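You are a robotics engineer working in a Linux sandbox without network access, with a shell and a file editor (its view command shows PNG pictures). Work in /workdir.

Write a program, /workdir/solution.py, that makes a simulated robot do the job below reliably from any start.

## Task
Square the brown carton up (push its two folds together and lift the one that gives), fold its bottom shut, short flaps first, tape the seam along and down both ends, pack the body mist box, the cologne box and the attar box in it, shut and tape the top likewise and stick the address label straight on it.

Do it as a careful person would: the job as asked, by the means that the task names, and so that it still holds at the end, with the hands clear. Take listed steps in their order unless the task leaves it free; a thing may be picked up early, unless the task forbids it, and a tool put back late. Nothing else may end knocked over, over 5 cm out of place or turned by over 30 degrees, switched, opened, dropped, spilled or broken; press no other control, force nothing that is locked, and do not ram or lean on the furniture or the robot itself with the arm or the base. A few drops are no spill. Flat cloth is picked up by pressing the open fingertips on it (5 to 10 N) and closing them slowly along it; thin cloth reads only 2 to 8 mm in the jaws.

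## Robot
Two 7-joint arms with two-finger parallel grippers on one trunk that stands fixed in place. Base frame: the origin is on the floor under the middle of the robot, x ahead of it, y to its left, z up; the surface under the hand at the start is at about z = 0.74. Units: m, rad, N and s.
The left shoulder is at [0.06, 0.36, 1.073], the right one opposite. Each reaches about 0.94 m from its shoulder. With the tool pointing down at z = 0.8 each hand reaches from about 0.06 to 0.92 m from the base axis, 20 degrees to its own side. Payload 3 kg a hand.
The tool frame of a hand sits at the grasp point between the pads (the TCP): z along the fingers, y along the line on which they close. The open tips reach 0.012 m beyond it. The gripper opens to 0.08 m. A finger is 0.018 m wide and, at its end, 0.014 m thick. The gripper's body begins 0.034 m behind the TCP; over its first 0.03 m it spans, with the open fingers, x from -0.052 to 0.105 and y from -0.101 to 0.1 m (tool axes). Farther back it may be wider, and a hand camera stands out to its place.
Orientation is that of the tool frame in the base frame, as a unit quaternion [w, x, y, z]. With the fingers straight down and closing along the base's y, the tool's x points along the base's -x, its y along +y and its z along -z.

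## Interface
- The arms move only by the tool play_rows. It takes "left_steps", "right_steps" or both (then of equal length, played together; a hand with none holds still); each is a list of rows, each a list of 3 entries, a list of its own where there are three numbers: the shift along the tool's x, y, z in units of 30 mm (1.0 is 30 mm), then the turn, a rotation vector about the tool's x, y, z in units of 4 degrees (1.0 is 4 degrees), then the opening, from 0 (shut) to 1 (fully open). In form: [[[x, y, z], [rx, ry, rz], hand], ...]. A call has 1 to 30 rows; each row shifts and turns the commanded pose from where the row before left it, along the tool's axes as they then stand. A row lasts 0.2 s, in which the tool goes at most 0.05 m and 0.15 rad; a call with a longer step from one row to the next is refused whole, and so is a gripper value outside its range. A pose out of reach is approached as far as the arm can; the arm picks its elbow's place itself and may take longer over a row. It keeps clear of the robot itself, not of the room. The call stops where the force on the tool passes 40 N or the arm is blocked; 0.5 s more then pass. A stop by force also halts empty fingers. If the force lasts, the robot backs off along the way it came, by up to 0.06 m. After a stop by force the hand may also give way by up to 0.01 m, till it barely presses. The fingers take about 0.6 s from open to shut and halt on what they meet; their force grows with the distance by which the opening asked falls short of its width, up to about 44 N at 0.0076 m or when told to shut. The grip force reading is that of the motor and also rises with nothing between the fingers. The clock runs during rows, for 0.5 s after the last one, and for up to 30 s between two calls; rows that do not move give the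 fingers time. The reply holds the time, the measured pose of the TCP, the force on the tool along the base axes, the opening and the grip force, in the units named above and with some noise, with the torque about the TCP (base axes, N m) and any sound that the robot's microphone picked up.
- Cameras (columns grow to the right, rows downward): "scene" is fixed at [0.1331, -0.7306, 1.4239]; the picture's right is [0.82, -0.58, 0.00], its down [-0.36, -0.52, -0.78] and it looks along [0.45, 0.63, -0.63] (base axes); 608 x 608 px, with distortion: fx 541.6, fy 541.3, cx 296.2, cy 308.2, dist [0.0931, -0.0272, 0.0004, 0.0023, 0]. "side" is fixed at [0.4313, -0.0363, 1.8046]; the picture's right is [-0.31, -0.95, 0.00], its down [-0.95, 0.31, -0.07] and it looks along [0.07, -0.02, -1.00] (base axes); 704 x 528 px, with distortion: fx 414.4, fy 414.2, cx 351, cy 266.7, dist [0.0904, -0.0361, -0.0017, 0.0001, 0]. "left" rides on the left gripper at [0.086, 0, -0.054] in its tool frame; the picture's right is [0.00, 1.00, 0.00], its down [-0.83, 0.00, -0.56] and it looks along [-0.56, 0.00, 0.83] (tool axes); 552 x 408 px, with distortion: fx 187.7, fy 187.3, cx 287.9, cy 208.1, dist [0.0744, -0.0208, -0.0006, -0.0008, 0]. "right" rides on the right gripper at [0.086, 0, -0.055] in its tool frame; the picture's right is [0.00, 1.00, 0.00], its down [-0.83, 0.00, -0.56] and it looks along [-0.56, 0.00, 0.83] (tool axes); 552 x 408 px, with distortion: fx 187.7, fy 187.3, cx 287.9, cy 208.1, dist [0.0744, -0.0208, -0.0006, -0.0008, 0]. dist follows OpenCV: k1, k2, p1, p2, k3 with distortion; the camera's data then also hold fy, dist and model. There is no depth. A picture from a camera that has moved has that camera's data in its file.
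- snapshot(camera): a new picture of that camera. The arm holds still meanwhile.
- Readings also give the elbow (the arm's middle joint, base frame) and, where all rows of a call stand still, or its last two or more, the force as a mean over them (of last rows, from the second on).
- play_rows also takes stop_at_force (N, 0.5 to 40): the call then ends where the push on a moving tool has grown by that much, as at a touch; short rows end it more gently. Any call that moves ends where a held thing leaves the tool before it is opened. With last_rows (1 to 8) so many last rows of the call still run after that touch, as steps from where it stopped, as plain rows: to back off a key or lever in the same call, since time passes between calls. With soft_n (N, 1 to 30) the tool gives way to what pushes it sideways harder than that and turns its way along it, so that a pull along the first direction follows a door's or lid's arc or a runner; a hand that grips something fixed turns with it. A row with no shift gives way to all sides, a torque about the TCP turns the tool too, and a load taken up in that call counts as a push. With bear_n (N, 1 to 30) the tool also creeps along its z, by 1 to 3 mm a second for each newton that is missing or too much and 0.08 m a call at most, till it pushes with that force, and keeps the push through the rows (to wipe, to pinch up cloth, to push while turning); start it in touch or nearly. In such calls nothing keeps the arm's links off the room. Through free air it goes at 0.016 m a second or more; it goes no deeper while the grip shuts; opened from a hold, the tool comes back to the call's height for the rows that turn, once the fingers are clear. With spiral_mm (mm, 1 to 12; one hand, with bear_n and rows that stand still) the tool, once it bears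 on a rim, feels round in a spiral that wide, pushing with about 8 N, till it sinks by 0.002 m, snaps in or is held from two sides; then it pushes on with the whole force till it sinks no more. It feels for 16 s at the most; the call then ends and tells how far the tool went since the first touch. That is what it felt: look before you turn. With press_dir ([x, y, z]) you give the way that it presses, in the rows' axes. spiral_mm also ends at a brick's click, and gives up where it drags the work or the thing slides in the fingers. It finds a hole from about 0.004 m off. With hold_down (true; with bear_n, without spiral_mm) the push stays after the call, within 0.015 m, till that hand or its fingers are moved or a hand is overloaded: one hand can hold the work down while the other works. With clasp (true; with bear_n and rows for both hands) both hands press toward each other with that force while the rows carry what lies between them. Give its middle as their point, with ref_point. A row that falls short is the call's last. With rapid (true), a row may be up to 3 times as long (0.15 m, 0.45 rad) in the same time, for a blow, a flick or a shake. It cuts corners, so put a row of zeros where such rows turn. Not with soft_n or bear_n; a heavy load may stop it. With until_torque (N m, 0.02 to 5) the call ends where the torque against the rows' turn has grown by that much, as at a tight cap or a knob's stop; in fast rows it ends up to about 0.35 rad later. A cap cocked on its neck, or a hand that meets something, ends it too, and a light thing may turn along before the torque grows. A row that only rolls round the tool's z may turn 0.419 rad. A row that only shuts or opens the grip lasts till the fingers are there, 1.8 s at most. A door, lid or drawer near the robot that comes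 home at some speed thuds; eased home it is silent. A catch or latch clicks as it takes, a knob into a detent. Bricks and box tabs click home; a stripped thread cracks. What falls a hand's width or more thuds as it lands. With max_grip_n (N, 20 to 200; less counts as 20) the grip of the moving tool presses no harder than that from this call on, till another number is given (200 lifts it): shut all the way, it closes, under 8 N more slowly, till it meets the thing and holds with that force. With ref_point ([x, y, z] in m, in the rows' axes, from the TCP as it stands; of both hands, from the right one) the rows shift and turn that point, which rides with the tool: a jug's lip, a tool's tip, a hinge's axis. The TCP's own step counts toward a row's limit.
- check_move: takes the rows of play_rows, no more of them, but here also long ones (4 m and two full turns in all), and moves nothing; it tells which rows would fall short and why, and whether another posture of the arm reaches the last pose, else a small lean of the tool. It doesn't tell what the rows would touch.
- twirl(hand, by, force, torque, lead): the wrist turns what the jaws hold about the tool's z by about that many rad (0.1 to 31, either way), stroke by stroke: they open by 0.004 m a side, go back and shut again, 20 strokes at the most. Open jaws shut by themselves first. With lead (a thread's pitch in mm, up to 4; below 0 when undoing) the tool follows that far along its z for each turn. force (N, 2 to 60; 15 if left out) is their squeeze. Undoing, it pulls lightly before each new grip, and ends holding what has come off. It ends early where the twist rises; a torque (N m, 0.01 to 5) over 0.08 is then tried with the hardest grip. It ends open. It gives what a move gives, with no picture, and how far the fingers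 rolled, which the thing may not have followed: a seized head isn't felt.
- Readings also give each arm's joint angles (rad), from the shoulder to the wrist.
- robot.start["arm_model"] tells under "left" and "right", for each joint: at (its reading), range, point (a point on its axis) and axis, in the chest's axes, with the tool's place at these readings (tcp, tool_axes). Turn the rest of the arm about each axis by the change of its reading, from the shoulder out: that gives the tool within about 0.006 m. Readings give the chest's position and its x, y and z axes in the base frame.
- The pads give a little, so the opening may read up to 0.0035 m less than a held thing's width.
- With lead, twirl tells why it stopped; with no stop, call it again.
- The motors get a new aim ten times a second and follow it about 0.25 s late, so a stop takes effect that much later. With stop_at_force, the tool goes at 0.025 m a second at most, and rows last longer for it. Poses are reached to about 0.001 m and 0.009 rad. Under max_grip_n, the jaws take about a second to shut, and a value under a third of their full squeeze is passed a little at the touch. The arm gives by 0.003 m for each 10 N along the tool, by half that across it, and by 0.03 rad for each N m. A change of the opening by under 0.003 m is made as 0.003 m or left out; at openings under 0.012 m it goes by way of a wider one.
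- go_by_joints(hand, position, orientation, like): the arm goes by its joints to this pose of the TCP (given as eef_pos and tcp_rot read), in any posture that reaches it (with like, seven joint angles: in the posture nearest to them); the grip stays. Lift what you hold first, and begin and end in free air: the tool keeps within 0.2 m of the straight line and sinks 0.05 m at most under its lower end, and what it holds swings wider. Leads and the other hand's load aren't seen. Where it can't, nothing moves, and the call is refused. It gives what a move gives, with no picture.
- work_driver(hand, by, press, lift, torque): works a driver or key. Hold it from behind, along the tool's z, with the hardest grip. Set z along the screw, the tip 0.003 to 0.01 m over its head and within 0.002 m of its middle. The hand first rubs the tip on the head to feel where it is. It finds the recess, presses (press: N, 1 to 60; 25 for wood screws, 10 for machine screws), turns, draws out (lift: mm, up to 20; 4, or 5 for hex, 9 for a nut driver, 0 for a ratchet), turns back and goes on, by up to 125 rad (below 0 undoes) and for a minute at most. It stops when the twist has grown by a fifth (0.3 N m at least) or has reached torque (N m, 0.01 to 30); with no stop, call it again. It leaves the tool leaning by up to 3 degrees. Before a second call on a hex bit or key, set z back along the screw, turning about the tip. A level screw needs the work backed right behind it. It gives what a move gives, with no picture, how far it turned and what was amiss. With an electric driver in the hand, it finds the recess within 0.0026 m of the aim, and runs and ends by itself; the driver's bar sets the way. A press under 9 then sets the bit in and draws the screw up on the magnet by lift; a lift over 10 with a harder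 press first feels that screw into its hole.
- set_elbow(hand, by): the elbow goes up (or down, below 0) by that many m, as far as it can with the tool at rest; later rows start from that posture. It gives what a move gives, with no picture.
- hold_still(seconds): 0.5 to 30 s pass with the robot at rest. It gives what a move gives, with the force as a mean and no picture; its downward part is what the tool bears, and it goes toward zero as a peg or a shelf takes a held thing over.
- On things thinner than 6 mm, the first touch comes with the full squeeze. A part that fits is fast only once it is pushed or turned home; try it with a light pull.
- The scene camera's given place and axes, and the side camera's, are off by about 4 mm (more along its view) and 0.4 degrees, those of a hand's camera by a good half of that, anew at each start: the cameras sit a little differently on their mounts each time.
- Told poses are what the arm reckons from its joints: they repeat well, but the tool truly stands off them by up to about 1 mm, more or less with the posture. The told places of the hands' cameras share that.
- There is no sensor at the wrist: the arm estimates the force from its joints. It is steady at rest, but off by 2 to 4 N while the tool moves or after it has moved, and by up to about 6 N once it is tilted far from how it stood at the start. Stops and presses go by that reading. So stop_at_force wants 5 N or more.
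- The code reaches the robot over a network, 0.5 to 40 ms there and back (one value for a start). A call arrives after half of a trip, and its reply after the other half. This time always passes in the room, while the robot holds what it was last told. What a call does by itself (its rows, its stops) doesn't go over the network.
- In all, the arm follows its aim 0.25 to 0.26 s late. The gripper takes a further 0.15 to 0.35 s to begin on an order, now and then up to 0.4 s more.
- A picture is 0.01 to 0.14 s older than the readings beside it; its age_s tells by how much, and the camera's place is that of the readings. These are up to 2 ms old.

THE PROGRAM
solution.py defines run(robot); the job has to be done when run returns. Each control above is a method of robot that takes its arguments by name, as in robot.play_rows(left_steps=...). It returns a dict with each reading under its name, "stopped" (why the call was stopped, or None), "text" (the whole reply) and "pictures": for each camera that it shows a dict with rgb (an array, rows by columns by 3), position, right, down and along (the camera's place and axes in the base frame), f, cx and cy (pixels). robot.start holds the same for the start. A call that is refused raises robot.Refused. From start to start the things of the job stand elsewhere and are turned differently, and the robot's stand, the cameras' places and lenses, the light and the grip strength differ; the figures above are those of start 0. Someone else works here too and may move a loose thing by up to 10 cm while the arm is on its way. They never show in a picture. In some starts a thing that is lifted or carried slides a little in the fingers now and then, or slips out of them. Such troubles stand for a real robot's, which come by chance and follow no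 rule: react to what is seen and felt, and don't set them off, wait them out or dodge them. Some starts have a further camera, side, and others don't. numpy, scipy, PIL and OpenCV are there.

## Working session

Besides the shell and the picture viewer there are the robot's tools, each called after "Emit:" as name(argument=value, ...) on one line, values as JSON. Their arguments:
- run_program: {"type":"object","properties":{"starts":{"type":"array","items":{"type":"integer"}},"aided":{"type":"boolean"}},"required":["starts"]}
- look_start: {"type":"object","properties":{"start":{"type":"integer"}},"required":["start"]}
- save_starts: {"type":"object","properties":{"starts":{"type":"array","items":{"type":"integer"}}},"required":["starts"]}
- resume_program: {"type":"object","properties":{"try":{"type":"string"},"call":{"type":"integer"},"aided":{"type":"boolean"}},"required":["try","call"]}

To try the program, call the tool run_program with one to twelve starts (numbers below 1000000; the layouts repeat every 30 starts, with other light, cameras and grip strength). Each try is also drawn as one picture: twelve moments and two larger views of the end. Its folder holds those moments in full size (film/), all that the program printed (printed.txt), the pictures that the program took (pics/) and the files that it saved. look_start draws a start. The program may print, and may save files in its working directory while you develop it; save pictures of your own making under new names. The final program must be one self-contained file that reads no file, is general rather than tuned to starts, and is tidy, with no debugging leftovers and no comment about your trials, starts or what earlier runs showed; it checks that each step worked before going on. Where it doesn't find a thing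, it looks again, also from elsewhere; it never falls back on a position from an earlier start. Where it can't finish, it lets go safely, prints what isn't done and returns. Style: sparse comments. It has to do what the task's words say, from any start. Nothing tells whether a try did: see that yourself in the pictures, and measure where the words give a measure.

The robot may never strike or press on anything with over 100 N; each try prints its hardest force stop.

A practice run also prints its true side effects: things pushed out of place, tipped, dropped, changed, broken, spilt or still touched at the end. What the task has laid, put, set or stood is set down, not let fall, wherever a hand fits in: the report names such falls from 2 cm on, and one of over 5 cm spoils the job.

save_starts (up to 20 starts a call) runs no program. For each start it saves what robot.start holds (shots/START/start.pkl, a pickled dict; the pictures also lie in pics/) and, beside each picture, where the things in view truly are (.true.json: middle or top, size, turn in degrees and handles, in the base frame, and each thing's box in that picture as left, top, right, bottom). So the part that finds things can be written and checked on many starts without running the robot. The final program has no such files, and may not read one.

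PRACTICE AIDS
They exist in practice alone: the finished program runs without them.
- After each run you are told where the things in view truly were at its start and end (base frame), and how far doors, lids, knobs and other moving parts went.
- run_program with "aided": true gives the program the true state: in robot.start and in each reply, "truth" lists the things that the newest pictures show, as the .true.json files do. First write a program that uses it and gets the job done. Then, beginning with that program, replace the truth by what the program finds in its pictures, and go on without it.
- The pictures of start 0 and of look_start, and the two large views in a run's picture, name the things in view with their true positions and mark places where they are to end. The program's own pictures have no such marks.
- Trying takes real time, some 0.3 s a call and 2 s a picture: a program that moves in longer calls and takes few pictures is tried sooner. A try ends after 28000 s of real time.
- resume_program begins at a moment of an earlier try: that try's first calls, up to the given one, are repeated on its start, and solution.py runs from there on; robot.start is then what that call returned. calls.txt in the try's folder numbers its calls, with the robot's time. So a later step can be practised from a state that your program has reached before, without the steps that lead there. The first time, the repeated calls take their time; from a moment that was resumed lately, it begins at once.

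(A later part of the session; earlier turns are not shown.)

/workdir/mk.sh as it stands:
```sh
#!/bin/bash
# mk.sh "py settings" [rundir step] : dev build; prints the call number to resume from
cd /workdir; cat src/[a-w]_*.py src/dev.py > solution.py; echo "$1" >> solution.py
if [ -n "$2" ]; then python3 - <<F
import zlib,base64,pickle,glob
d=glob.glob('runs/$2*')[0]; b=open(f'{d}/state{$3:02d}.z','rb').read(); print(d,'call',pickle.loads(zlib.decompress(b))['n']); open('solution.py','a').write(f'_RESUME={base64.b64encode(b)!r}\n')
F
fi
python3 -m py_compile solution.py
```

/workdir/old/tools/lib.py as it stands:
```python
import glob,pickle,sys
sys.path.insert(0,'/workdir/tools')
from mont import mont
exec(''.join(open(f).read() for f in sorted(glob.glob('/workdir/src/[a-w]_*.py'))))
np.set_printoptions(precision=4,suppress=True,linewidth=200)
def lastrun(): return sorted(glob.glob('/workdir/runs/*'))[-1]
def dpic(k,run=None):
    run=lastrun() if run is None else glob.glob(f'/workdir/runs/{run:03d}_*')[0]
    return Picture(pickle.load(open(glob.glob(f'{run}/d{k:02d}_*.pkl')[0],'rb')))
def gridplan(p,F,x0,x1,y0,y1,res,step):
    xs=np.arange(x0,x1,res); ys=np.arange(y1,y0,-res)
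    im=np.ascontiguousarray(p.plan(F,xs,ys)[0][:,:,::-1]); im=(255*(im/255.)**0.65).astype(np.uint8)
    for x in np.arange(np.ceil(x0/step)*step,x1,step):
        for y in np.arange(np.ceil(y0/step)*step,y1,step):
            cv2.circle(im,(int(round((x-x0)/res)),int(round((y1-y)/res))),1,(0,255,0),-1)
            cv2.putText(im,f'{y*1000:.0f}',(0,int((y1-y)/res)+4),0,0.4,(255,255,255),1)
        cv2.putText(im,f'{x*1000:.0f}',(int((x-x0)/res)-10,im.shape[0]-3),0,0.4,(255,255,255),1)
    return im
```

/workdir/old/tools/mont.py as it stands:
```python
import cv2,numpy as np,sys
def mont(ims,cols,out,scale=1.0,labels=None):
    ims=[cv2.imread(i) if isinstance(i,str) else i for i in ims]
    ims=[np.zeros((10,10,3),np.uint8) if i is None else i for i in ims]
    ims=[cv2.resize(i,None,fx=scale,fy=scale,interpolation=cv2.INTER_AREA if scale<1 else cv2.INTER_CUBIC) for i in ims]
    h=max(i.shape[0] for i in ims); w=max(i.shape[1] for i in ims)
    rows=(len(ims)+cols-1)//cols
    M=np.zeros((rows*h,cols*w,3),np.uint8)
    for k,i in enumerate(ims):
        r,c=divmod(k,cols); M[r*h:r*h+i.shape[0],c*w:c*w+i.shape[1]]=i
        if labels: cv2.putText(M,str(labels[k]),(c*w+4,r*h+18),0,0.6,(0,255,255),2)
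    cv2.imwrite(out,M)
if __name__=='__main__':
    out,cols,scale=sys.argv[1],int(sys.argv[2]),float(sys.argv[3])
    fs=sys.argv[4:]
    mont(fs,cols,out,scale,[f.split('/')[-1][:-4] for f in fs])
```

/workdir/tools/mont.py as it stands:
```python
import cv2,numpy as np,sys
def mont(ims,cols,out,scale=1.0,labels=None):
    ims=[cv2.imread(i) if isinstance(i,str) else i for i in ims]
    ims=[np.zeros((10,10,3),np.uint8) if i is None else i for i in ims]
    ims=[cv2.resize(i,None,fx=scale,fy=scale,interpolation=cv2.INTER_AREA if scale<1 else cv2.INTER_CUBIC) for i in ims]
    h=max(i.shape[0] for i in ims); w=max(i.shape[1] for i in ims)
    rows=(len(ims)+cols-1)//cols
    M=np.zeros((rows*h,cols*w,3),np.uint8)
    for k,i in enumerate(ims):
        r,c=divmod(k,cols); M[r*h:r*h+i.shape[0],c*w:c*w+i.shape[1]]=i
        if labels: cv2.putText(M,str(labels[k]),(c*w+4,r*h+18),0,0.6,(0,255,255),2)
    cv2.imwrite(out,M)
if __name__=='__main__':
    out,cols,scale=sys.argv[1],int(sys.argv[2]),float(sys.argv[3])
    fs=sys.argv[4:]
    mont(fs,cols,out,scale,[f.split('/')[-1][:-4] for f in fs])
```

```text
truly, at the end (base frame, m): brown carton middle [0.473, 0.031, 0.792], turned -163.0 degrees; body mist box middle [0.398, 0.085, 0.765], turned 15.0 degrees; brown carton inside top [0.452, 0.099, 0.748], turned -163.0 degrees; cologne box middle [0.502, 0.117, 0.765], turned -160.0 degrees; attar box middle [0.446, 0.11, 0.761], turned 17.0 degrees; address label middle [0.464, 0.067, 0.845], turned -74.0 degrees; brown carton back top flap middle [0.441, 0.134, 0.843], turned to 90.3 degrees (shut 90.0, open 0.0); brown carton left top flap middle [0.515, 0.119, 0.839], turned to 90.0 degrees (shut 90.0, open 0.0); brown carton back wall middle [0.431, 0.168,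 0.792], turned to 90.1 degrees (shut 90.0, open 0.0); red tape gun middle [0.512, -0.451, 0.769], turned 16.0 degrees; brown carton front top flap middle [0.462, 0.065, 0.843], turned to 90.3 degrees (shut 90.0, open 0.0); brown carton right top flap middle [0.388, 0.08, 0.839], turned to 90.0 degrees (shut 90.0, open 0.0); brown carton left wall middle [0.549, 0.129, 0.792], turned to 89.9 degrees (shut 90.0, open 0.0); brown carton back bottom flap middle [0.441, 0.134, 0.742], turned to 90.0 degrees (shut 90.0, open 0.0); brown carton left bottom flap middle [0.515, 0.119, 0.745], turned to 89.7 degrees (shut 90.0, open 0.0); brown carton right wall middle [0.354, 0.07, 0.792], turned to 89.9 degrees (shut 90.0, open 0.0)
truly, parts that move: brown carton left top flap turns from 90 (shut) to 0 (open) degrees: 0 at the start, -96.7 to 140.7 on the way, 90 at the end; brown carton front top flap turns from 90 (shut) to 0 (open) degrees: 0 at the start, -78.9 to 90.3 on the way, 90.3 at the end; brown carton left wall turns from 90 (shut) to 0 (open) degrees: 2 at the start, 2 to 135 on the way, 89.9 at the end; brown carton back top flap turns from 90 (shut) to 0 (open) degrees: 0 at the start, -79.7 to 90.4 on the way, 90.3 at the end; brown carton right top flap turns from 90 (shut) to 0 (open) degrees: -0 at the start, -98.9 to 140.7 on the way, 90 at the end; brown carton back wall turns from 90 (shut) to 0 (open) degrees: 178 at the start, 45 to 178 on the way, 90.1 at the end; brown carton left bottom flap turns from 90 (shut) to 0 (open) degrees: 0 at the start, 0 to 155.7 on the way, 89.7 at the end; brown carton right wall turns from 90 (shut) to 0 (open) degrees: 2 at the start, 2 to 135 on the way, 89.9 at the end

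start 136: the program ran to its end; ended at 977 s after 538 calls; force stops 0; side effects: none; picture: runs/082_start136/film.png
truly, at the start (base frame, m): brown carton middle [0.434, -0.141, 0.742], turned -70.0 degrees; body mist box middle [0.413, 0.188, 0.758], turned 35.0 degrees; brown carton inside top [0.392, -0.157, 0.813], turned -70.0 degrees; cologne box middle [0.567, 0.047, 0.758], turned 125.0 degrees; attar box middle [0.617, 0.18, 0.758], turned 25.0 degrees; address label middle [0.648, -0.127, 0.815], turned -113.0 degrees; brown carton back top flap middle [0.563, -0.243, 0.751], turned to 0.0 degrees (shut 90.0, open 0.0); label feeder middle [0.688, -0.143, 0.777], turned -113.0 degrees; brown carton right top flap middle [0.57, -0.273, 0.744], turned to -0.0 degrees (shut 90.0, open 0.0); brown carton back wall middle [0.482, -0.273, 0.751], turned to 178.0 degrees (shut 90.0, open 0.0); brown carton right wall middle [0.493, -0.301, 0.744], turned to 2.0 degrees (shut 90.0, open 0.0); brown carton front top flap middle [0.515, -0.112, 0.742], turned to 0.0 degrees (shut 90.0, open 0.0); brown carton left top flap middle [0.501, -0.085, 0.748], turned to 0.0 degrees (shut 90.0, open 0.0); brown carton back bottom flap middle [0.401, -0.302, 0.751], turned to 0.0 degrees (shut 90.0, open 0.0); brown carton right bottom flap middle [0.415, -0.329, 0.744], turned to -0.0 degrees (shut 90.0, open 0.0); brown carton left wall middle [0.424, -0.113, 0.748], turned to 2.0 degrees (shut 90.0, open 0.0)
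truly, at the end (base frame, m): brown carton middle [0.541, -0.003, 0.792], turned 179.0 degrees; body mist box middle [0.485, 0.076, 0.765], turned -3.0 degrees; brown carton inside top [0.542, 0.069, 0.748], turned 179.0 degrees; cologne box middle [0.595, 0.07, 0.765], turned 4.0 degrees; attar box middle [0.54, 0.078, 0.761], turned 0.0 degrees; address label middle [0.542, 0.035, 0.845], turned -92.0 degrees; brown carton back top flap middle [0.542, 0.105, 0.843], turned to 90.3 degrees (shut 90.0, open 0.0); brown carton back wall middle [0.543, 0.141, 0.792], turned to 90.1 degrees (shut 90.0, open 0.0); brown carton right top flap middle [0.476, 0.07, 0.839], turned to 90.0 degrees (shut 90.0, open 0.0); brown carton left top flap middle [0.608, 0.068, 0.839], turned to 90.0 degrees (shut 90.0, open 0.0); brown carton front top flap middle [0.541, 0.033, 0.843], turned to 90.3 degrees (shut 90.0, open 0.0); brown carton right wall middle [0.44, 0.071, 0.792], turned to 89.9 degrees (shut 90.0, open 0.0); brown carton back bottom flap middle [0.542, 0.105, 0.742], turned to 90.0 degrees (shut 90.0, open 0.0); label feeder middle [0.688, -0.143, 0.777], turned -113.0 degrees; brown carton left wall middle [0.644, 0.068, 0.792], turned to 89.9 degrees (shut 90.0, open 0.0)
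truly, parts that move: brown carton back top flap turns from 90 (shut) to 0 (open) degrees: 0 at the start, -77.7 to 90.3 on the way, 90.3 at the end; brown carton right top flap turns from 90 (shut) to 0 (open) degrees: -0 at the start, -98 to 140.6 on the way, 90 at the end; brown carton back wall turns from 90 (shut) to 0 (open) degrees: 178 at the start, 45.1 to 178 on the way, 90.1 at the end; brown carton right wall turns from 90 (shut) to 0 (open) degrees: 2 at the start, 2 to 134.9 on the way, 89.9 at the end; brown carton front top flap turns from 90 (shut) to 0 (open) degrees: 0 at the start, -79.6 to 90.4 on the way, 90.3 at the end; brown carton left top flap turns from 90 (shut) to 0 (open) degrees: 0 at the start, -96.8 to 140 on the way, 90 at the end; brown carton back bottom flap turns from 90 (shut) to 0 (open) degrees: 0 at the start, -0.1 to 90.4 on the way, 90 at the end; brown carton right bottom flap turns from 90 (shut) to 0 (open) degrees: -0 at the start, -0 to 154.2 on the way, 89.7 at the end

start 137: the program ran to its end; ended at 1130 s after 632 calls; force stops 0; side effects: body mist box was let fall 2 cm into its place; cologne box was let fall 2 cm into its place; picture: runs/082_start137/film.png
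truly, at the start (base frame, m): brown carton middle [0.435, -0.234, 0.742], turned -77.0 degrees; body mist box middle [0.503, 0.029, 0.758], turned 53.0 degrees; brown carton inside top [0.391, -0.244, 0.813], turned -77.0 degrees; cologne box middle [0.395, 0.034, 0.758], turned -13.0 degrees; attar box middle [0.433, 0.236, 0.758], turned 57.0 degrees; address label middle [0.575, -0.129, 0.815], turned -72.0 degrees; brown carton back top flap middle [0.551, -0.35, 0.751], turned to 0.0 degrees (shut 90.0, open 0.0); brown carton back wall middle [0.467, -0.37, 0.751], turned to 178.0 degrees (shut 90.0, open 0.0); brown carton right top flap middle [0.555, -0.38, 0.744], turned to -0.0 degrees (shut 90.0, open 0.0); brown carton front top flap middle [0.519, -0.214, 0.742], turned to 0.0 degrees (shut 90.0, open 0.0); brown carton back bottom flap middle [0.383, -0.39, 0.751], turned to 0.0 degrees (shut 90.0, open 0.0); brown carton right bottom flap middle [0.394, -0.418, 0.744], turned to -0.0 degrees (shut 90.0, open 0.0); brown carton left top flap middle [0.508, -0.185, 0.748], turned to 0.0 degrees (shut 90.0, open 0.0); brown carton left wall middle [0.428, -0.205, 0.748], turned to 2.0 degrees (shut 90.0, open 0.0); red tape gun middle [0.435, -0.552, 0.769], turned 22.0 degrees; label feeder middle [0.616, -0.116, 0.777], turned -72.0 degrees
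truly, at the end (base frame, m): brown carton middle [0.484, 0.012, 0.792], turned -165.0 degrees; body mist box middle [0.409, 0.076, 0.765], turned 14.0 degrees; brown carton inside top [0.465, 0.082, 0.748], turned -165.0 degrees; cologne box middle [0.515, 0.102, 0.765], turned 20.0 degrees; attar box middle [0.459, 0.092, 0.761], turned 14.0 degrees; address label middle [0.475, 0.049, 0.845], turned -75.0 degrees; brown carton back top flap middle [0.455, 0.117, 0.843], turned to 90.3 degrees (shut 90.0, open 0.0); brown carton left top flap middle [0.529, 0.099, 0.839], turned to 90.0 degrees (shut 90.0, open 0.0); brown carton back wall middle [0.446, 0.151, 0.792], turned to 90.1 degrees (shut 90.0, open 0.0); brown carton right top flap middle [0.401, 0.064, 0.839], turned to 90.0 degrees (shut 90.0, open 0.0); brown carton front top flap middle [0.474, 0.047, 0.843], turned to 90.3 degrees (shut 90.0, open 0.0); brown carton left wall middle [0.563, 0.108, 0.792], turned to 89.9 degrees (shut 90.0, open 0.0); red tape gun middle [0.436, -0.55, 0.769], turned 22.0 degrees; label feeder middle [0.616, -0.116, 0.777], turned -72.0 degrees; brown carton back bottom flap middle [0.455, 0.117, 0.742], turned to 90.0 degrees (shut 90.0, open 0.0); brown carton left bottom flap middle [0.529, 0.099, 0.745], turned to 89.7 degrees (shut 90.0, open 0.0)
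truly, parts that move: brown carton back top flap turns from 90 (shut) to 0 (open) degrees: 0 at the start, -79.7 to 90.3 on the way, 90.3 at the end; brown carton back wall turns from 90 (shut) to 0 (open) degrees: 178 at the start, 45.4 to 178 on the way, 90.1 at the end; brown carton right top flap turns from 90 (shut) to 0 (open) degrees: -0 at the start, -98.4 to 140.8 on the way, 90 at the end; brown carton front top flap turns from 90 (shut) to 0 (open) degrees: 0 at the start, -78.8 to 90.3 on the way, 90.3 at the end; brown carton back bottom flap turns from 90 (shut) to 0 (open) degrees: 0 at the start, -1.5 to 90.4 on the way, 90 at the end; brown carton right bottom flap turns from 90 (shut) to 0 (open) degrees: -0 at the start, -0 to 157.7 on the way, 89.7 at the end; brown carton left top flap turns from 90 (shut) to 0 (open) degrees: 0 at the start, -97 to 140.7 on the way, 90 at the end; brown carton left wall turns from 90 (shut) to 0 (open) degrees: 2 at the start, 2 to 134.6 on the way, 89.9 at the end

start 138: the program ran to its end; ended at 1130 s after 625 calls; force stops 2, the hardest at 47 N; side effects: body mist box was let fall 2 cm into its place; cologne box was let fall 2 cm into its place; picture: runs/082_start138/film.png
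truly, at the start (base frame, m): brown carton middle [0.464, -0.149, 0.742], turned -85.0 degrees; body mist box middle [0.37, 0.132, 0.758], turned -145.0 degrees; brown carton inside top [0.419, -0.154, 0.813], turned -85.0 degrees; cologne box middle [0.508, 0.098, 0.758], turned 21.0 degrees; attar box middle [0.316, 0.286, 0.758], turned -84.0 degrees; address label middle [0.595, 0.002, 0.815], turned -86.0 degrees; carton leaflet middle [0.753, -0.318, 0.873], turned -84.0 degrees; brown carton back top flap middle [0.563, -0.281, 0.751], turned to 0.0 degrees (shut 90.0, open 0.0); brown carton right top flap middle [0.561, -0.311, 0.744], turned to -0.0 degrees (shut 90.0, open 0.0); brown carton back wall middle [0.477, -0.289, 0.751], turned to 178.0 degrees (shut 90.0, open 0.0); brown carton front top flap middle [0.55, -0.142, 0.742], turned to 0.0 degrees (shut 90.0, open 0.0); brown carton right wall middle [0.479, -0.319, 0.744], turned to 2.0 degrees (shut 90.0, open 0.0); brown carton left top flap middle [0.543, -0.112, 0.748], turned to 0.0 degrees (shut 90.0, open 0.0); brown carton left wall middle [0.461, -0.119, 0.748], turned to 2.0 degrees (shut 90.0, open 0.0); brown carton back bottom flap middle [0.391, -0.297, 0.751], turned to 0.0 degrees (shut 90.0, open 0.0); brown carton right bottom flap middle [0.397, -0.326, 0.744], turned to -0.0 degrees (shut 90.0, open 0.0)
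truly, at the end (base frame, m): brown carton middle [0.463, 0.035, 0.792], turned -160.0 degrees; body mist box middle [0.384, 0.088, 0.765], turned -161.0 degrees; brown carton inside top [0.438, 0.102, 0.748], turned -160.0 degrees; cologne box middle [0.489, 0.121, 0.765], turned 25.0 degrees; attar box middle [0.433, 0.107, 0.761], turned -160.0 degrees; address label middle [0.451, 0.073, 0.845], turned -71.0 degrees; brown carton back top flap middle [0.426, 0.136, 0.843], turned to 90.3 degrees (shut 90.0, open 0.0); brown carton left top flap middle [0.5, 0.125, 0.839], turned to 90.0 degrees (shut 90.0, open 0.0); brown carton back wall middle [0.413, 0.169, 0.792], turned to 90.0 degrees (shut 90.0, open 0.0); brown carton left wall middle [0.534, 0.138, 0.792], turned to 90.0 degrees (shut 90.0, open 0.0); red tape gun middle [0.474, -0.489, 0.769], turned -2.0 degrees; brown carton front top flap middle [0.451, 0.068, 0.843], turned to 90.3 degrees (shut 90.0, open 0.0); brown carton right top flap middle [0.376, 0.079, 0.839], turned to 90.0 degrees (shut 90.0, open 0.0); carton leaflet middle [0.753, -0.318, 0.873], turned -84.0 degrees; brown carton left bottom flap middle [0.5, 0.125, 0.745], turned to 89.7 degrees (shut 90.0, open 0.0); brown carton back bottom flap middle [0.426, 0.136, 0.742], turned to 90.0 degrees (shut 90.0, open 0.0)
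truly, parts that move: brown carton back top flap turns from 90 (shut) to 0 (open) degrees: 0 at the start, -80.6 to 90.3 on the way, 90.3 at the end; brown carton right top flap turns from 90 (shut) to 0 (open) degrees: -0 at the start, -97.9 to 140.7 on the way, 90 at the end; brown carton back wall turns from 90 (shut) to 0 (open) degrees: 178 at the start, 45.8 to 178 on the way, 90 at the end; brown carton front top flap turns from 90 (shut) to 0 (open) degrees: 0 at the start, -76.9 to 90.3 on the way, 90.3 at the end; brown carton right wall turns from 90 (shut) to 0 (open) degrees: 2 at the start, 2 to 134.2 on the way, 90 at the end; brown carton left top flap turns from 90 (shut) to 0 (open) degrees: 0 at the start, -98.1 to 140.8 on the way, 90 at the end; brown carton left wall turns from 90 (shut) to 0 (open) degrees: 2 at the start, 2 to 134.2 on the way, 90 at the end; brown carton back bottom flap turns from 90 (shut) to 0 (open) degrees: 0 at the start, 0 to 90.3 on the way, 90 at the end

start 139: the program ran to its end; ended at 1013 s after 552 calls; force stops 0; side effects: body mist box was let fall 2 cm into its place; cologne box was let fall 2 cm into its place; picture: runs/082_start139/film.png
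truly, at the start (base frame, m): brown carton middle [0.421, -0.164, 0.742], turned -92.0 degrees; body mist box middle [0.382, 0.171, 0.758], turned -93.0 degrees; brown carton inside top [0.376, -0.163, 0.813], turned -92.0 degrees; cologne box middle [0.423, 0.055, 0.758], turned 131.0 degrees; attar box middle [0.602, 0.166, 0.758], turned -103.0 degrees; address label middle [0.549, 0.026, 0.815], turned -105.0 degrees; brown carton back top flap middle [0.503, -0.306, 0.751], turned to 0.0 degrees (shut 90.0, open 0.0); brown carton right top flap middle [0.499, -0.336, 0.744], turned to -0.0 degrees (shut 90.0, open 0.0); brown carton front top flap middle [0.507, -0.167, 0.742], turned to 0.0 degrees (shut 90.0, open 0.0); brown carton left top flap middle [0.504, -0.136, 0.748], turned to 0.0 degrees (shut 90.0, open 0.0); brown carton back wall middle [0.417, -0.304, 0.751], turned to 178.0 degrees (shut 90.0, open 0.0); brown carton right wall middle [0.416, -0.334, 0.744], turned to 2.0 degrees (shut 90.0, open 0.0); brown carton left wall middle [0.422, -0.134, 0.748], turned to 2.0 degrees (shut 90.0, open 0.0); label feeder middle [0.591, 0.015, 0.777], turned -105.0 degrees; brown carton back bottom flap middle [0.331, -0.302, 0.751], turned to 0.0 degrees (shut 90.0, open 0.0); brown carton right bottom flap middle [0.334, -0.332, 0.744], turned to -0.0 degrees (shut 90.0, open 0.0)
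truly, at the end (base frame, m): brown carton middle [0.457, 0.12, 0.792], turned -179.0 degrees; body mist box middle [0.401, 0.196, 0.765], turned 180.0 degrees; brown carton inside top [0.456, 0.191, 0.748], turned -179.0 degrees; cologne box middle [0.51, 0.194, 0.765], turned 6.0 degrees; address label middle [0.456, 0.159, 0.845], turned -90.0 degrees; brown carton back top flap middle [0.455, 0.228, 0.843], turned to 90.3 degrees (shut 90.0, open 0.0); brown carton left top flap middle [0.522, 0.193, 0.839], turned to 90.0 degrees (shut 90.0, open 0.0); brown carton right top flap middle [0.39, 0.19, 0.839], turned to 90.0 degrees (shut 90.0, open 0.0); brown carton front top flap middle [0.456, 0.155, 0.843], turned to 90.2 degrees (shut 90.0, open 0.0); brown carton back wall middle [0.454, 0.263, 0.792], turned to 90.1 degrees (shut 90.0, open 0.0); brown carton left wall middle [0.558, 0.193, 0.792], turned to 89.9 degrees (shut 90.0, open 0.0); brown carton right wall middle [0.354, 0.19, 0.792], turned to 89.9 degrees (shut 90.0, open 0.0); brown carton back bottom flap middle [0.455, 0.228, 0.742], turned to 90.0 degrees (shut 90.0, open 0.0); red tape gun middle [0.509, -0.518, 0.769], turned 21.0 degrees; brown carton left bottom flap middle [0.522, 0.193, 0.745], turned to 89.7 degrees (shut 90.0, open 0.0); brown carton front bottom flap middle [0.456, 0.155, 0.742], turned to 90.0 degrees (shut 90.0, open 0.0)
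truly, parts that move: brown carton back top flap turns from 90 (shut) to 0 (open) degrees: 0 at the start, -79.1 to 90.4 on the way, 90.3 at the end; brown carton right top flap turns from 90 (shut) to 0 (open) degrees: -0 at the start, -98.5 to 140.7 on the way, 90 at the end; brown carton front top flap turns from 90 (shut) to 0 (open) degrees: 0 at the start, -78.7 to 90.3 on the way, 90.2 at the end; brown carton left top flap turns from 90 (shut) to 0 (open) degrees: 0 at the start, -97.1 to 140.8 on the way, 90 at the end; brown carton back wall turns from 90 (shut) to 0 (open) degrees: 178 at the start, 45.6 to 178 on the way, 90.1 at the end; brown carton right wall turns from 90 (shut) to 0 (open) degrees: 2 at the start, 2 to 134.4 on the way, 89.9 at the end; brown carton left wall turns from 90 (shut) to 0 (open) degrees: 2 at the start, 2 to 134.4 on the way, 89.9 at the end; brown carton back bottom flap turns from 90 (shut) to 0 (open) degrees: 0 at the start, -1.1 to 90.3 on the way, 90 at the end
```

```bash
cd /workdir && ./mk.sh "_FAILS=2; _PEEK=(3,11)"; ls runs/082_start132 runs/082_start132/film; head -c 600 runs/082_start132/calls.txt; grep -n "stopped" runs/082_start13[48]/calls.txt | cut -c1-200 | head
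```

```text
runs/082_start132:
calls.txt
film
film.png
pics
printed.txt
solution.py

runs/082_start132/film:
00_0s.png
01_29s.png
02_47s.png
03_64s.png
04_82s.png
05_99s.png
06_117s.png
07_141s.png
08_168s.png
09_202s.png
10_238s.png
11_278s.png
1 1.0 s play_rows
2 2.4 s play_rows
3 2.4 s snapshot
4 2.6 s snapshot
5 5.3 s play_rows
6 5.3 s snapshot
7 5.5 s snapshot
8 23.2 s play_rows
9 25.3 s play_rows
10 25.3 s snapshot
11 25.4 s snapshot
12 27.1 s play_rows
13 29.0 s play_rows
14 31.0 s play_rows
15 31.0 s snapshot
16 31.9 s play_rows
17 33.5 s play_rows
18 33.5 s snapshot
19 34.7 s play_rows
20 36.9 s play_rows
21 39.2 s play_rows
22 40.3 s play_rows
23 43.1 s play_rows
24 46.6 s play_rows
25 47.9 s play_rows
26 48.7 s play_rows
27 50.2 s play_rows
28 52.3 s play_rows
29 53.7 s play_rows
30 55.7 s play_rows
31 58.3 s play_rows
32 6
```

Emit:
run_program(starts=[132,134,138], aided=true)

```text
start 132: the program ran to its end; ended at 233 s after 143 calls; force stops 0; side effects: none; picture: runs/083_start132/film.png
truly, at the start (base frame, m): brown carton middle [0.358, -0.123, 0.742], turned -92.0 degrees; body mist box middle [0.31, 0.092, 0.758], turned -124.0 degrees; brown carton inside top [0.313, -0.121, 0.813], turned -92.0 degrees; cologne box middle [0.472, 0.124, 0.758], turned -6.0 degrees; attar box middle [0.6, 0.212, 0.758], turned 97.0 degrees; address label middle [0.556, -0.081, 0.815], turned -84.0 degrees; carton leaflet middle [0.803, -0.256, 0.873], turned -89.0 degrees; label feeder middle [0.599, -0.077, 0.777], turned -84.0 degrees; brown carton back top flap middle [0.438, -0.266, 0.751], turned to 0.0 degrees (shut 90.0, open 0.0); brown carton right top flap middle [0.433, -0.296, 0.744], turned to -0.0 degrees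 (shut 90.0, open 0.0); brown carton front top flap middle [0.444, -0.126, 0.742], turned to 0.0 degrees (shut 90.0, open 0.0); red tape gun middle [0.492, -0.5, 0.769], turned -6.0 degrees; brown carton left top flap middle [0.441, -0.096, 0.748], turned to 0.0 degrees (shut 90.0, open 0.0); brown carton back wall middle [0.352, -0.262, 0.751], turned to 178.0 degrees (shut 90.0, open 0.0); brown carton right wall middle [0.351, -0.293, 0.744], turned to 2.0 degrees (shut 90.0, open 0.0); brown carton left wall middle [0.359, -0.093, 0.748], turned to 2.0 degrees (shut 90.0, open 0.0)
truly, at the end (base frame, m): brown carton middle [0.443, 0.073, 0.877], turned -42.0 degrees; body mist box middle [0.79, 0.42, 0.758], turned -180.0 degrees; brown carton inside top [0.373, 0.025, 0.868], turned -42.0 degrees; cologne box middle [0.671, 0.419, 0.758], turned 45.0 degrees; attar box middle [0.43, 0.419, 0.758], turned 180.0 degrees; address label middle [0.556, -0.081, 0.814], turned -84.0 degrees; brown carton left top flap middle [0.453, 0.004, 1.002], turned to 0.0 degrees (shut 90.0, open 0.0); brown carton back top flap middle [0.458, -0.09, 0.911], turned to 0.5 degrees (shut 90.0, open 0.0); brown carton left wall middle [0.383, 0.035, 0.97], turned to 82.4 degrees (shut 90.0, open 0.0); brown carton front top flap middle [0.515, 0.04, 0.91], turned to 1.3 degrees (shut 90.0, open 0.0); brown carton left bottom flap middle [0.314, 0.065, 0.938], turned to 0.4 degrees (shut 90.0, open 0.0); brown carton back wall middle [0.385, -0.059, 0.877], turned to 97.6 degrees (shut 90.0, open 0.0); brown carton front bottom flap middle [0.37, 0.104, 0.843], turned to 0.0 degrees (shut 90.0, open 0.0); brown carton right top flap middle [0.514, -0.051, 0.816], turned to 0.3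 degrees (shut 90.0, open 0.0); brown carton back bottom flap middle [0.312, -0.027, 0.844], turned to 0.0 degrees (shut 90.0, open 0.0); label feeder middle [0.599, -0.077, 0.777], turned -84.0 degrees
truly, parts that move: brown carton back top flap turns from 90 (shut) to 0 (open) degrees: 0 at the start, 0 to 0.5 on the way, 0.5 at the end; brown carton right top flap turns from 90 (shut) to 0 (open) degrees: -0 at the start, -0.1 to 0.3 on the way, 0.3 at the end; brown carton front top flap turns from 90 (shut) to 0 (open) degrees: 0 at the start, 0 to 2 on the way, 1.3 at the end; brown carton left top flap turns from 90 (shut) to 0 (open) degrees: 0 at the start, 0 to 0 on the way, 0 at the end; brown carton back wall turns from 90 (shut) to 0 (open) degrees: 178 at the start, 46 to 178 on the way, 97.6 at the end; brown carton right wall turns from 90 (shut) to 0 (open) degrees: 2 at the start, 2 to 134 on the way, 82.4 at the end; brown carton left wall turns from 90 (shut) to 0 (open) degrees: 2 at the start, 2 to 134 on the way, 82.4 at the end; brown carton right bottom flap turns from 90 (shut) to 0 (open) degrees: -0 at the start, -0 to 3.1 on the way, 3.1 at the end
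Stopped at 2 folding the short bottom flaps Failed('the carton does not stand as it should')

start 134: the program ran to its end; ended at 833 s after 465 calls; force stops 3, the hardest at 53 N; side effects: wk carton back top is still touched; wk carton front top is still touched; body mist box was let fall 2 cm into its place; cologne box was let fall 2 cm into its place; picture: runs/083_start134/film.png
truly, at the start (base frame, m): brown carton middle [0.479, -0.076, 0.742], turned -96.0 degrees; body mist box middle [0.333, 0.146, 0.758], turned 177.0 degrees; brown carton inside top [0.434, -0.071, 0.813], turned -96.0 degrees; cologne box middle [0.485, 0.117, 0.758], turned -125.0 degrees; attar box middle [0.475, 0.289, 0.758], turned 69.0 degrees; address label middle [0.615, 0.125, 0.815], turned -64.0 degrees; brown carton left wall middle [0.482, -0.046, 0.748], turned to 2.0 degrees (shut 90.0, open 0.0); brown carton back wall middle [0.463, -0.215, 0.751], turned to 178.0 degrees (shut 90.0, open 0.0); brown carton left top flap middle [0.564, -0.055, 0.748], turned to 0.0 degrees (shut 90.0, open 0.0); brown carton front top flap middle [0.564, -0.086, 0.742], turned to 0.0 degrees (shut 90.0, open 0.0); brown carton back top flap middle [0.549, -0.225, 0.751], turned to 0.0 degrees (shut 90.0, open 0.0); brown carton right wall middle [0.46, -0.246, 0.744], turned to 2.0 degrees (shut 90.0, open 0.0); brown carton right top flap middle [0.542, -0.254, 0.744], turned to -0.0 degrees (shut 90.0, open 0.0); brown carton left bottom flap middle [0.4, -0.037, 0.748], turned to 0.0 degrees (shut 90.0, open 0.0); brown carton front bottom flap middle [0.393, -0.067, 0.742], turned to 0.0 degrees (shut 90.0, open 0.0); brown carton back bottom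 flap middle [0.377, -0.206, 0.751], turned to 0.0 degrees (shut 90.0, open 0.0)
truly, at the end (base frame, m): brown carton middle [0.439, 0.099, 0.792], turned -163.0 degrees; body mist box middle [0.364, 0.155, 0.765], turned -165.0 degrees; brown carton inside top [0.418, 0.168, 0.748], turned -163.0 degrees; cologne box middle [0.468, 0.187, 0.765], turned -159.0 degrees; attar box middle [0.412, 0.18, 0.761], turned -164.0 degrees; address label middle [0.615, 0.125, 0.815], turned -64.0 degrees; brown carton right top flap middle [0.354, 0.148, 0.838], turned to 91.2 degrees (shut 90.0, open 0.0); brown carton front top flap middle [0.428, 0.133, 0.843], turned to 90.4 degrees (shut 90.0, open 0.0); brown carton back top flap middle [0.407, 0.202, 0.843], turned to 90.4 degrees (shut 90.0, open 0.0); brown carton right wall middle [0.32, 0.138, 0.792], turned to 89.9 degrees (shut 90.0, open 0.0); brown carton left top flap middle [0.481, 0.187, 0.838], turned to 91.2 degrees (shut 90.0, open 0.0); brown carton back wall middle [0.396, 0.236, 0.792], turned to 90.1 degrees (shut 90.0, open 0.0); brown carton front bottom flap middle [0.428, 0.133, 0.742], turned to 90.0 degrees (shut 90.0, open 0.0); brown carton back bottom flap middle [0.407, 0.202, 0.742], turned to 90.0 degrees (shut 90.0, open 0.0); brown carton left bottom flap middle [0.481, 0.187, 0.745], turned to 89.7 degrees (shut 90.0, open 0.0); brown carton left wall middle [0.515, 0.198, 0.792], turned to 89.9 degrees (shut 90.0, open 0.0)
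truly, parts that move: brown carton left wall turns from 90 (shut) to 0 (open) degrees: 2 at the start, 2 to 134.7 on the way, 89.9 at the end; brown carton back wall turns from 90 (shut) to 0 (open) degrees: 178 at the start, 45.3 to 178 on the way, 90.1 at the end; brown carton left top flap turns from 90 (shut) to 0 (open) degrees: 0 at the start, -97.7 to 140.8 on the way, 91.2 at the end; brown carton front top flap turns from 90 (shut) to 0 (open) degrees: 0 at the start, -79 to 90.5 on the way, 90.4 at the end; brown carton back top flap turns from 90 (shut) to 0 (open) degrees: 0 at the start, -79 to 90.5 on the way, 90.4 at the end; brown carton right wall turns from 90 (shut) to 0 (open) degrees: 2 at the start, 2 to 134.7 on the way, 89.9 at the end; brown carton right top flap turns from 90 (shut) to 0 (open) degrees: -0 at the start, -98.5 to 140.7 on the way, 91.2 at the end; brown carton left bottom flap turns from 90 (shut) to 0 (open) degrees: 0 at the start, 0 to 153.7 on the way, 89.7 at the end
Stopped at 10 shutting and taping the top Failed('stopped in row 7 (left hand): the force on the tool passed its limit at 53 N (the readings a

start 138: the program ran to its end; ended at 1065 s after 594 calls; force stops 0; side effects: cologne box was let fall 2 cm into its place; attar box was let fall 2 cm into its place; picture: runs/083_start138/film.png
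truly, at the start (base frame, m): brown carton middle [0.464, -0.149, 0.742], turned -85.0 degrees; body mist box middle [0.37, 0.132, 0.758], turned -145.0 degrees; brown carton inside top [0.419, -0.154, 0.813], turned -85.0 degrees; cologne box middle [0.508, 0.098, 0.758], turned 21.0 degrees; attar box middle [0.316, 0.286, 0.758], turned -84.0 degrees; address label middle [0.595, 0.002, 0.815], turned -86.0 degrees; carton leaflet middle [0.753, -0.318, 0.873], turned -84.0 degrees; brown carton back top flap middle [0.563, -0.281, 0.751], turned to 0.0 degrees (shut 90.0, open 0.0); brown carton right top flap middle [0.561, -0.311, 0.744], turned to -0.0 degrees (shut 90.0, open 0.0); brown carton back wall middle [0.477, -0.289, 0.751], turned to 178.0 degrees (shut 90.0, open 0.0); brown carton front top flap middle [0.55, -0.142, 0.742], turned to 0.0 degrees (shut 90.0, open 0.0); brown carton right wall middle [0.479, -0.319, 0.744], turned to 2.0 degrees (shut 90.0, open 0.0); brown carton left top flap middle [0.543, -0.112, 0.748], turned to 0.0 degrees (shut 90.0, open 0.0); brown carton left wall middle [0.461, -0.119, 0.748], turned to 2.0 degrees (shut 90.0, open 0.0); brown carton back bottom flap middle [0.391, -0.297, 0.751], turned to 0.0 degrees (shut 90.0, open 0.0); brown carton right bottom flap middle [0.397, -0.326, 0.744], turned to -0.0 degrees (shut 90.0, open 0.0)
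truly, at the end (base frame, m): brown carton middle [0.463, 0.035, 0.792], turned -160.0 degrees; body mist box middle [0.381, 0.09, 0.765], turned -163.0 degrees; brown carton inside top [0.438, 0.102, 0.748], turned -160.0 degrees; cologne box middle [0.487, 0.122, 0.765], turned 25.0 degrees; attar box middle [0.43, 0.112, 0.761], turned 19.0 degrees; address label middle [0.451, 0.072, 0.845], turned -71.0 degrees; brown carton back top flap middle [0.426, 0.136, 0.843], turned to 90.3 degrees (shut 90.0, open 0.0); brown carton left top flap middle [0.5, 0.125, 0.839], turned to 90.0 degrees (shut 90.0, open 0.0); brown carton back wall middle [0.413, 0.17, 0.792], turned to 90.0 degrees (shut 90.0, open 0.0); brown carton left wall middle [0.533, 0.138, 0.792], turned to 90.0 degrees (shut 90.0, open 0.0); red tape gun middle [0.476, -0.489, 0.769], turned -2.0 degrees; brown carton front top flap middle [0.45, 0.068, 0.843], turned to 90.3 degrees (shut 90.0, open 0.0); brown carton right top flap middle [0.376, 0.079, 0.839], turned to 90.0 degrees (shut 90.0, open 0.0); carton leaflet middle [0.753, -0.318, 0.873], turned -84.0 degrees; brown carton left bottom flap middle [0.5, 0.125, 0.745], turned to 89.7 degrees (shut 90.0, open 0.0); brown carton back bottom flap middle [0.426, 0.136, 0.742], turned to 90.0 degrees (shut 90.0, open 0.0)
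truly, parts that move: brown carton back top flap turns from 90 (shut) to 0 (open) degrees: 0 at the start, -80 to 90.3 on the way, 90.3 at the end; brown carton right top flap turns from 90 (shut) to 0 (open) degrees: -0 at the start, -98 to 139.5 on the way, 90 at the end; brown carton back wall turns from 90 (shut) to 0 (open) degrees: 178 at the start, 45.8 to 178 on the way, 90 at the end; brown carton front top flap turns from 90 (shut) to 0 (open) degrees: 0 at the start, -77.1 to 90.3 on the way, 90.3 at the end; brown carton right wall turns from 90 (shut) to 0 (open) degrees: 2 at the start, 2 to 134.2 on the way, 90 at the end; brown carton left top flap turns from 90 (shut) to 0 (open) degrees: 0 at the start, -97.5 to 140.7 on the way, 90 at the end; brown carton left wall turns from 90 (shut) to 0 (open) degrees: 2 at the start, 2 to 134.2 on the way, 90 at the end; brown carton back bottom flap turns from 90 (shut) to 0 (open) degrees: 0 at the start, -1.4 to 90.4 on the way, 90 at the end
```

View /workdir/runs/082_start132/film.png

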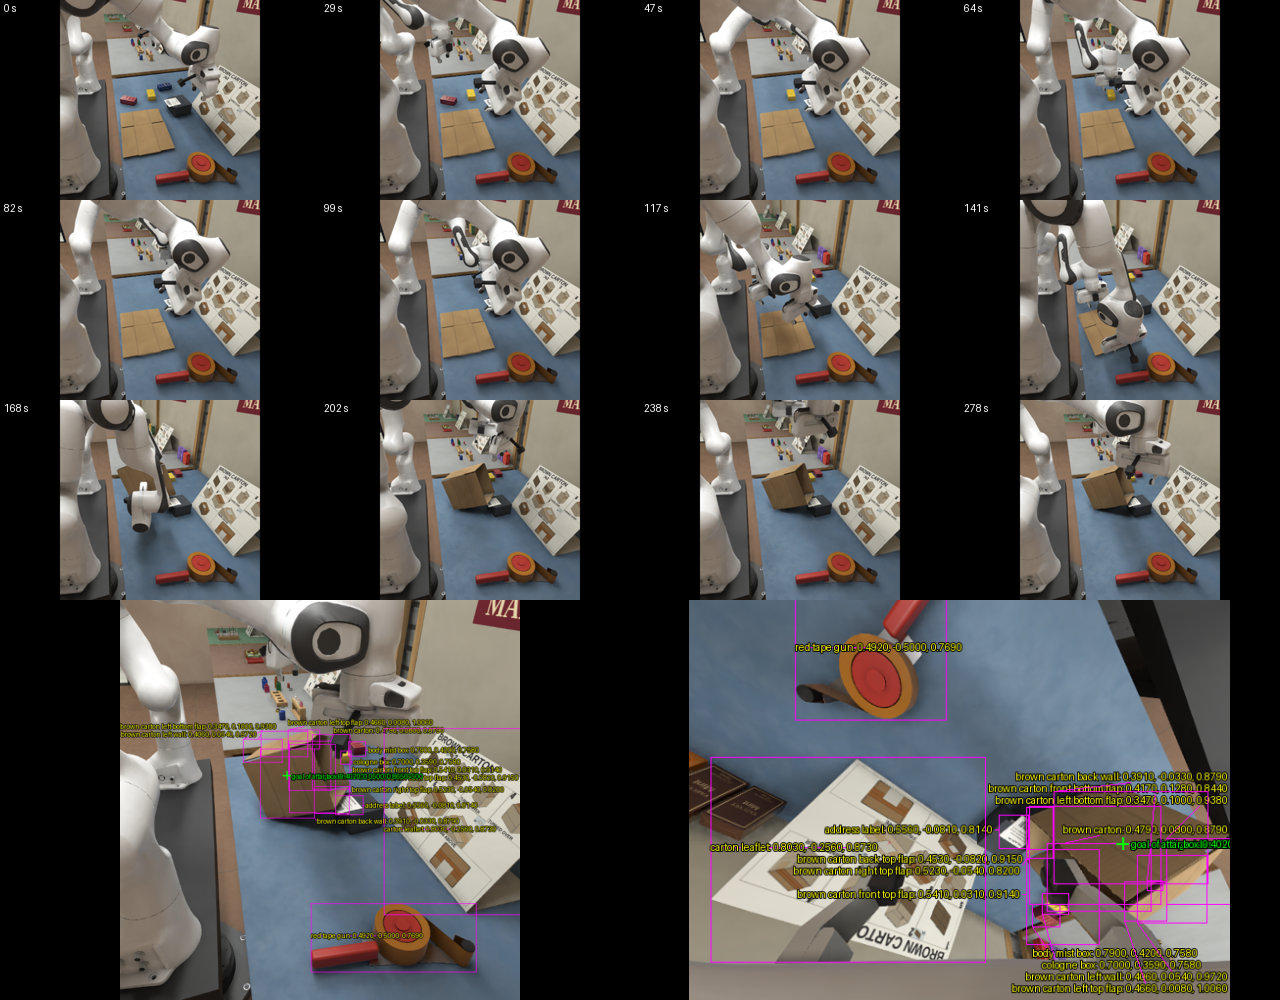

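```bash
cd /workdir && grep -E "^== 1 | (squeeze|erect|withdraw)" runs/083_start132/log.txt | cut -c1-215 | head -24; echo; grep -E " erect " runs/083_start134/log.txt | cut -c1-215 | head -12; cat tools/lib.py | head -40; ls tools
```

```text
== 1 squaring the carton up call 7 real 32 b(0.427,0.021,-144) e(0.427,0.021,-144) p(0.477,0.070,-149) t(0.465,0.081,-171) t(0.400,0.029,-81)
#82 squeeze.erect t=142.4 L[0.3385,0.0144,0.8897] F[2,-1,0] w0.0797 R[0.4065,-0.361,0.8905] F[0,-1,1] w0.08 
#83 squeeze.erect t=143.9 L[0.3388,0.0149,0.8044] F[0,0,2] w0.0797 R[0.4069,-0.3605,0.8057] F[0,0,2] w0.08 
#86 squeeze.erect t=145.3 L[0.3389,0.015,0.7743] F[0,0,1] w0.0496 R[0.4065,-0.3608,0.7763] F[0,-1,2] w0.0499 
#87 squeeze.erect t=146.7 L[0.339,0.0155,0.7568] F[1,-1,0] w0.0496 R[0.407,-0.3617,0.7589] F[2,0,1] w0.0499 
#88 squeeze.erect t=149.0 L[0.3408,0.0053,0.7534] F[-2,10,-1] w0.0496 R[0.4055,-0.3507,0.7568] F[3,-12,1] w0.0499 | carton=[361,-103,742]y-80t0
#89 squeeze.erect t=150.3 L[0.3408,0.0054,0.7534] F[-2,9,1] w0.0499 R[0.4052,-0.3507,0.7657] F[2,-12,-1] w0.0499 
#90 squeeze.erect t=152.9 L[0.3406,0.0055,0.7534] F[-3,9,1] w0.0496 R[0.4032,-0.338,0.8127] F[2,-11,1] w0.0499 | rw=26
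#91 erect t=158.2 L[0.5014,0.149,0.9829] F[0,6,-2] w0.0499 R[0.5117,-0.2017,0.9885] F[0,-7,0] w0.0499 | carton=[506,41,951]y-88t11 rw=32
#92 erect t=163.1 L[0.53,0.1012,0.9912] F[2,3,-2] w0.0496 R[0.5301,-0.1016,0.9911] F[0,-7,-1] w0.0502 | carton=[530,17,928]y-90t45 rw=122
#93 erect t=164.6 L[0.5299,0.0873,0.9909] F[0,3,-2] w0.0499 R[0.53,-0.0868,0.9915] F[2,-6,-1] w0.0502 | carton=[530,5,926]y-90t46 rw=134
#94 erect t=168.8 L[0.5205,0.0877,0.9999] F[1,1,-4] w0.0496 R[0.5209,-0.087,1.0005] F[0,-3,0] w0.0499 | carton=[511,29,945]y-143t65
#95 erect t=172.9 L[0.442,0.1072,0.8829] F[1,3,-2] w0.0496 R[0.3948,-0.0607,0.8832] F[1,-2,-2] w0.0502 | carton=[480,52,880]y-47t86 rw=120
#96 erect t=176.4 L[0.468,0.1973,0.8638] F[-1,0,-4] w0.0496 R[0.3686,-0.1499,0.8635] F[1,2,0] w0.0499 | rb=3 carton=[443,73,877]y-42t83 rw=82
#97 withdraw.erect t=178.5 L[0.4682,0.1963,1.1106] F[2,1,-4] w0.0496 R[0.3691,-0.1502,1.1107] F[0,-3,-1] w0.0499 
#98 withdraw.erect t=180.2 L[0.5207,0.2344,1.1109] F[0,1,-3] w0.0496 R[0.5209,-0.2338,1.1101] F[-1,0,0] w0.0499 
#99 withdraw.erect/J t=181.5 L[0.5207,0.2346,1.1108] F[0,1,-3] w0.0496 
#100 withdraw.erect/J t=182.7 R[0.5206,-0.2338,1.1101] F[0,0,1] w0.0499 
#101 withdraw.erect t=185.9 L[0.4804,0.33,1.0997] F[2,0,-2] w0.0496 R[0.4811,-0.3299,1.1006] F[0,1,-1] w0.0499 
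#102 withdraw.erect/J t=187.6 L[0.48,0.3303,1.099] F[1,0,0] w0.0496 

#108 erect t=185.8 L[0.5225,0.168,0.9986] F[1,5,0] w0.0499 R[0.5229,-0.1825,0.9982] F[2,-10,-4] w0.05 | carton=[524,60,964]y-90t13 rw=33
#109 erect t=191.1 L[0.5303,0.1015,0.9906] F[1,2,2] w0.05 R[0.5307,-0.1013,0.991] F[3,-8,-2] w0.05 | carton=[532,17,927]y-90t45 rw=122
#110 erect t=192.8 L[0.5308,0.0866,0.9917] F[2,2,2] w0.05 R[0.5305,-0.0864,0.9909] F[3,-8,-4] w0.05 | carton=[531,5,925]y-90t47 rw=135
#111 erect t=196.8 L[0.5215,0.087,1.0] F[2,2,2] w0.0499 R[0.5217,-0.0869,0.9999] F[4,-7,-3] w0.0499 | carton=[456,5,991]y-137t87
#112 erect t=200.7 L[0.4475,0.0957,0.883] F[2,1,3] w0.05 R[0.3995,-0.0702,0.8829] F[4,-6,-2] w0.05 | carton=[361,36,879]y-153t90
#113 erect t=204.3 L[0.4736,0.1864,0.8633] F[3,0,3] w0.0499 R[0.3739,-0.1596,0.8632] F[4,-7,-4] w0.05 | carton=[380,62,861]y-145t90 rw=97
import glob,pickle,sys,time,os
sys.path.insert(0,'/workdir/tools')
from mont import mont
exec(''.join(open(f).read() for f in sorted(glob.glob('/workdir/src/[a-w]_*.py'))))
np.set_printoptions(precision=4,suppress=True,linewidth=200)
def lastrun(): return sorted(glob.glob('/workdir/runs/*'))[-1]
def raw(f):
    d=pickle.load(open(f[:-4]+'.pkl','rb')); d['rgb']=np.ascontiguousarray(cv2.imread(f[:-4]+'.png')[:,:,::-1]); return d
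def files(run,pat='*'): return sorted(glob.glob(f'{run}/d*{pat}*.pkl'))
def rundir(n,s=''): return sorted(glob.glob(f'/workdir/runs/{n:03d}_start{s}' if s!='' else f'/workdir/runs/{n:03d}_*'))
def tpose(t): return flat_pose(*t.get('centre',t.get('top')),t['yaw'])
SURV=sorted([d for n in (34,35,36) for d in rundir(n)],key=lambda d:int(d.split('start')[1]))
def gridplan(p,F,x0,x1,y0,y1,res,step):
    xs=np.arange(x0,x1,res); ys=np.arange(y1,y0,-res)
    U,V=np.meshgrid(xs,ys); q=p.project(apply(F,np.stack([U,V,0*U],-1))).astype(np.float32); im=cv2.remap(np.ascontiguousarray(p.rgb[:,:,::-1]),q[...,0],q[...,1],cv2.INTER_CUBIC); im=(255*(im/255.)**0.65).astype(np.uint8)
    for x in np.arange(np.ceil(x0/step)*step,x1,step):
        for y in np.arange(np.ceil(y0/step)*step,y1,step):
            cv2.circle(im,(int(round((x-x0)/res)),int(round((y1-y)/res))),1,(0,255,0),-1)
            cv2.putText(im,f'{y*1000:.0f}',(0,int((y1-y)/res)+4),0,0.4,(255,255,255),1)
        cv2.putText(im,f'{x*1000:.0f}',(int((x-x0)/res)-10,im.shape[0]-3),0,0.4,(255,255,255),1)
    return im
def recs(d):
    f=open(d+'/rec.pkl','rb'); out=[]
    try:
        while 1: out.append(pickle.load(f))
    except EOFError: return out
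def picture(f,mount=None):
    r=raw(f); h=f[:-4].split('_')[-1]
    if 'tool' not in r:
        d=os.path.dirname(f); t=float(open(d+'/calls.txt').read().split('\n')[r['call']-1].split()[1]); s=[x[2] for x in recs(d) if x[2]['clock']<=t+0.11][-1]
        r['tool']=pose(s[h+'_eef_pos'],Rotation.from_quat(np.roll(s[h+'_tcp_rot'],-1)).as_matrix()); r['opening']=s[h+'_grip_width']
    p=Picture(r,r['tool'],r['opening'])
    if mount is not None: p.correct(mount[h])
    p.rgb=r['rgb']; p.truth=r['truth']; p.tool=r['tool']; p.fresh=r['fresh']; return p
def classes(p):
    im=np.zeros(p.rgb.shape,np.uint8)
    for k,c in dict(table=(90,60,30),card=(60,130,190),tape=(0,255,0),crimson=(160,0,255),red=(0,0,255),yellow=(0,255,255),navy=(255,60,60),white=(255,255,255),black=(110,110,110)).items(): im[p.masks[k]>0.5]=c
    im[p.clear<0.5]//=3; return im
def drawn(p,faces,im=None):
    im=np.ascontiguousarray(p.rgb[:,:,::-1]) if im is None else im
drift.py
dry.py
dryg.py
evalg.py
evals.py
evalv.py
layouts.py
lib.py
maps.py
mont.py
parkmap.py
parks.py
plan.py
rep.py
roll.py
roll2.py
slides.py
stands.py
stubs.py
truth.py
wind.py
wrap.py
```

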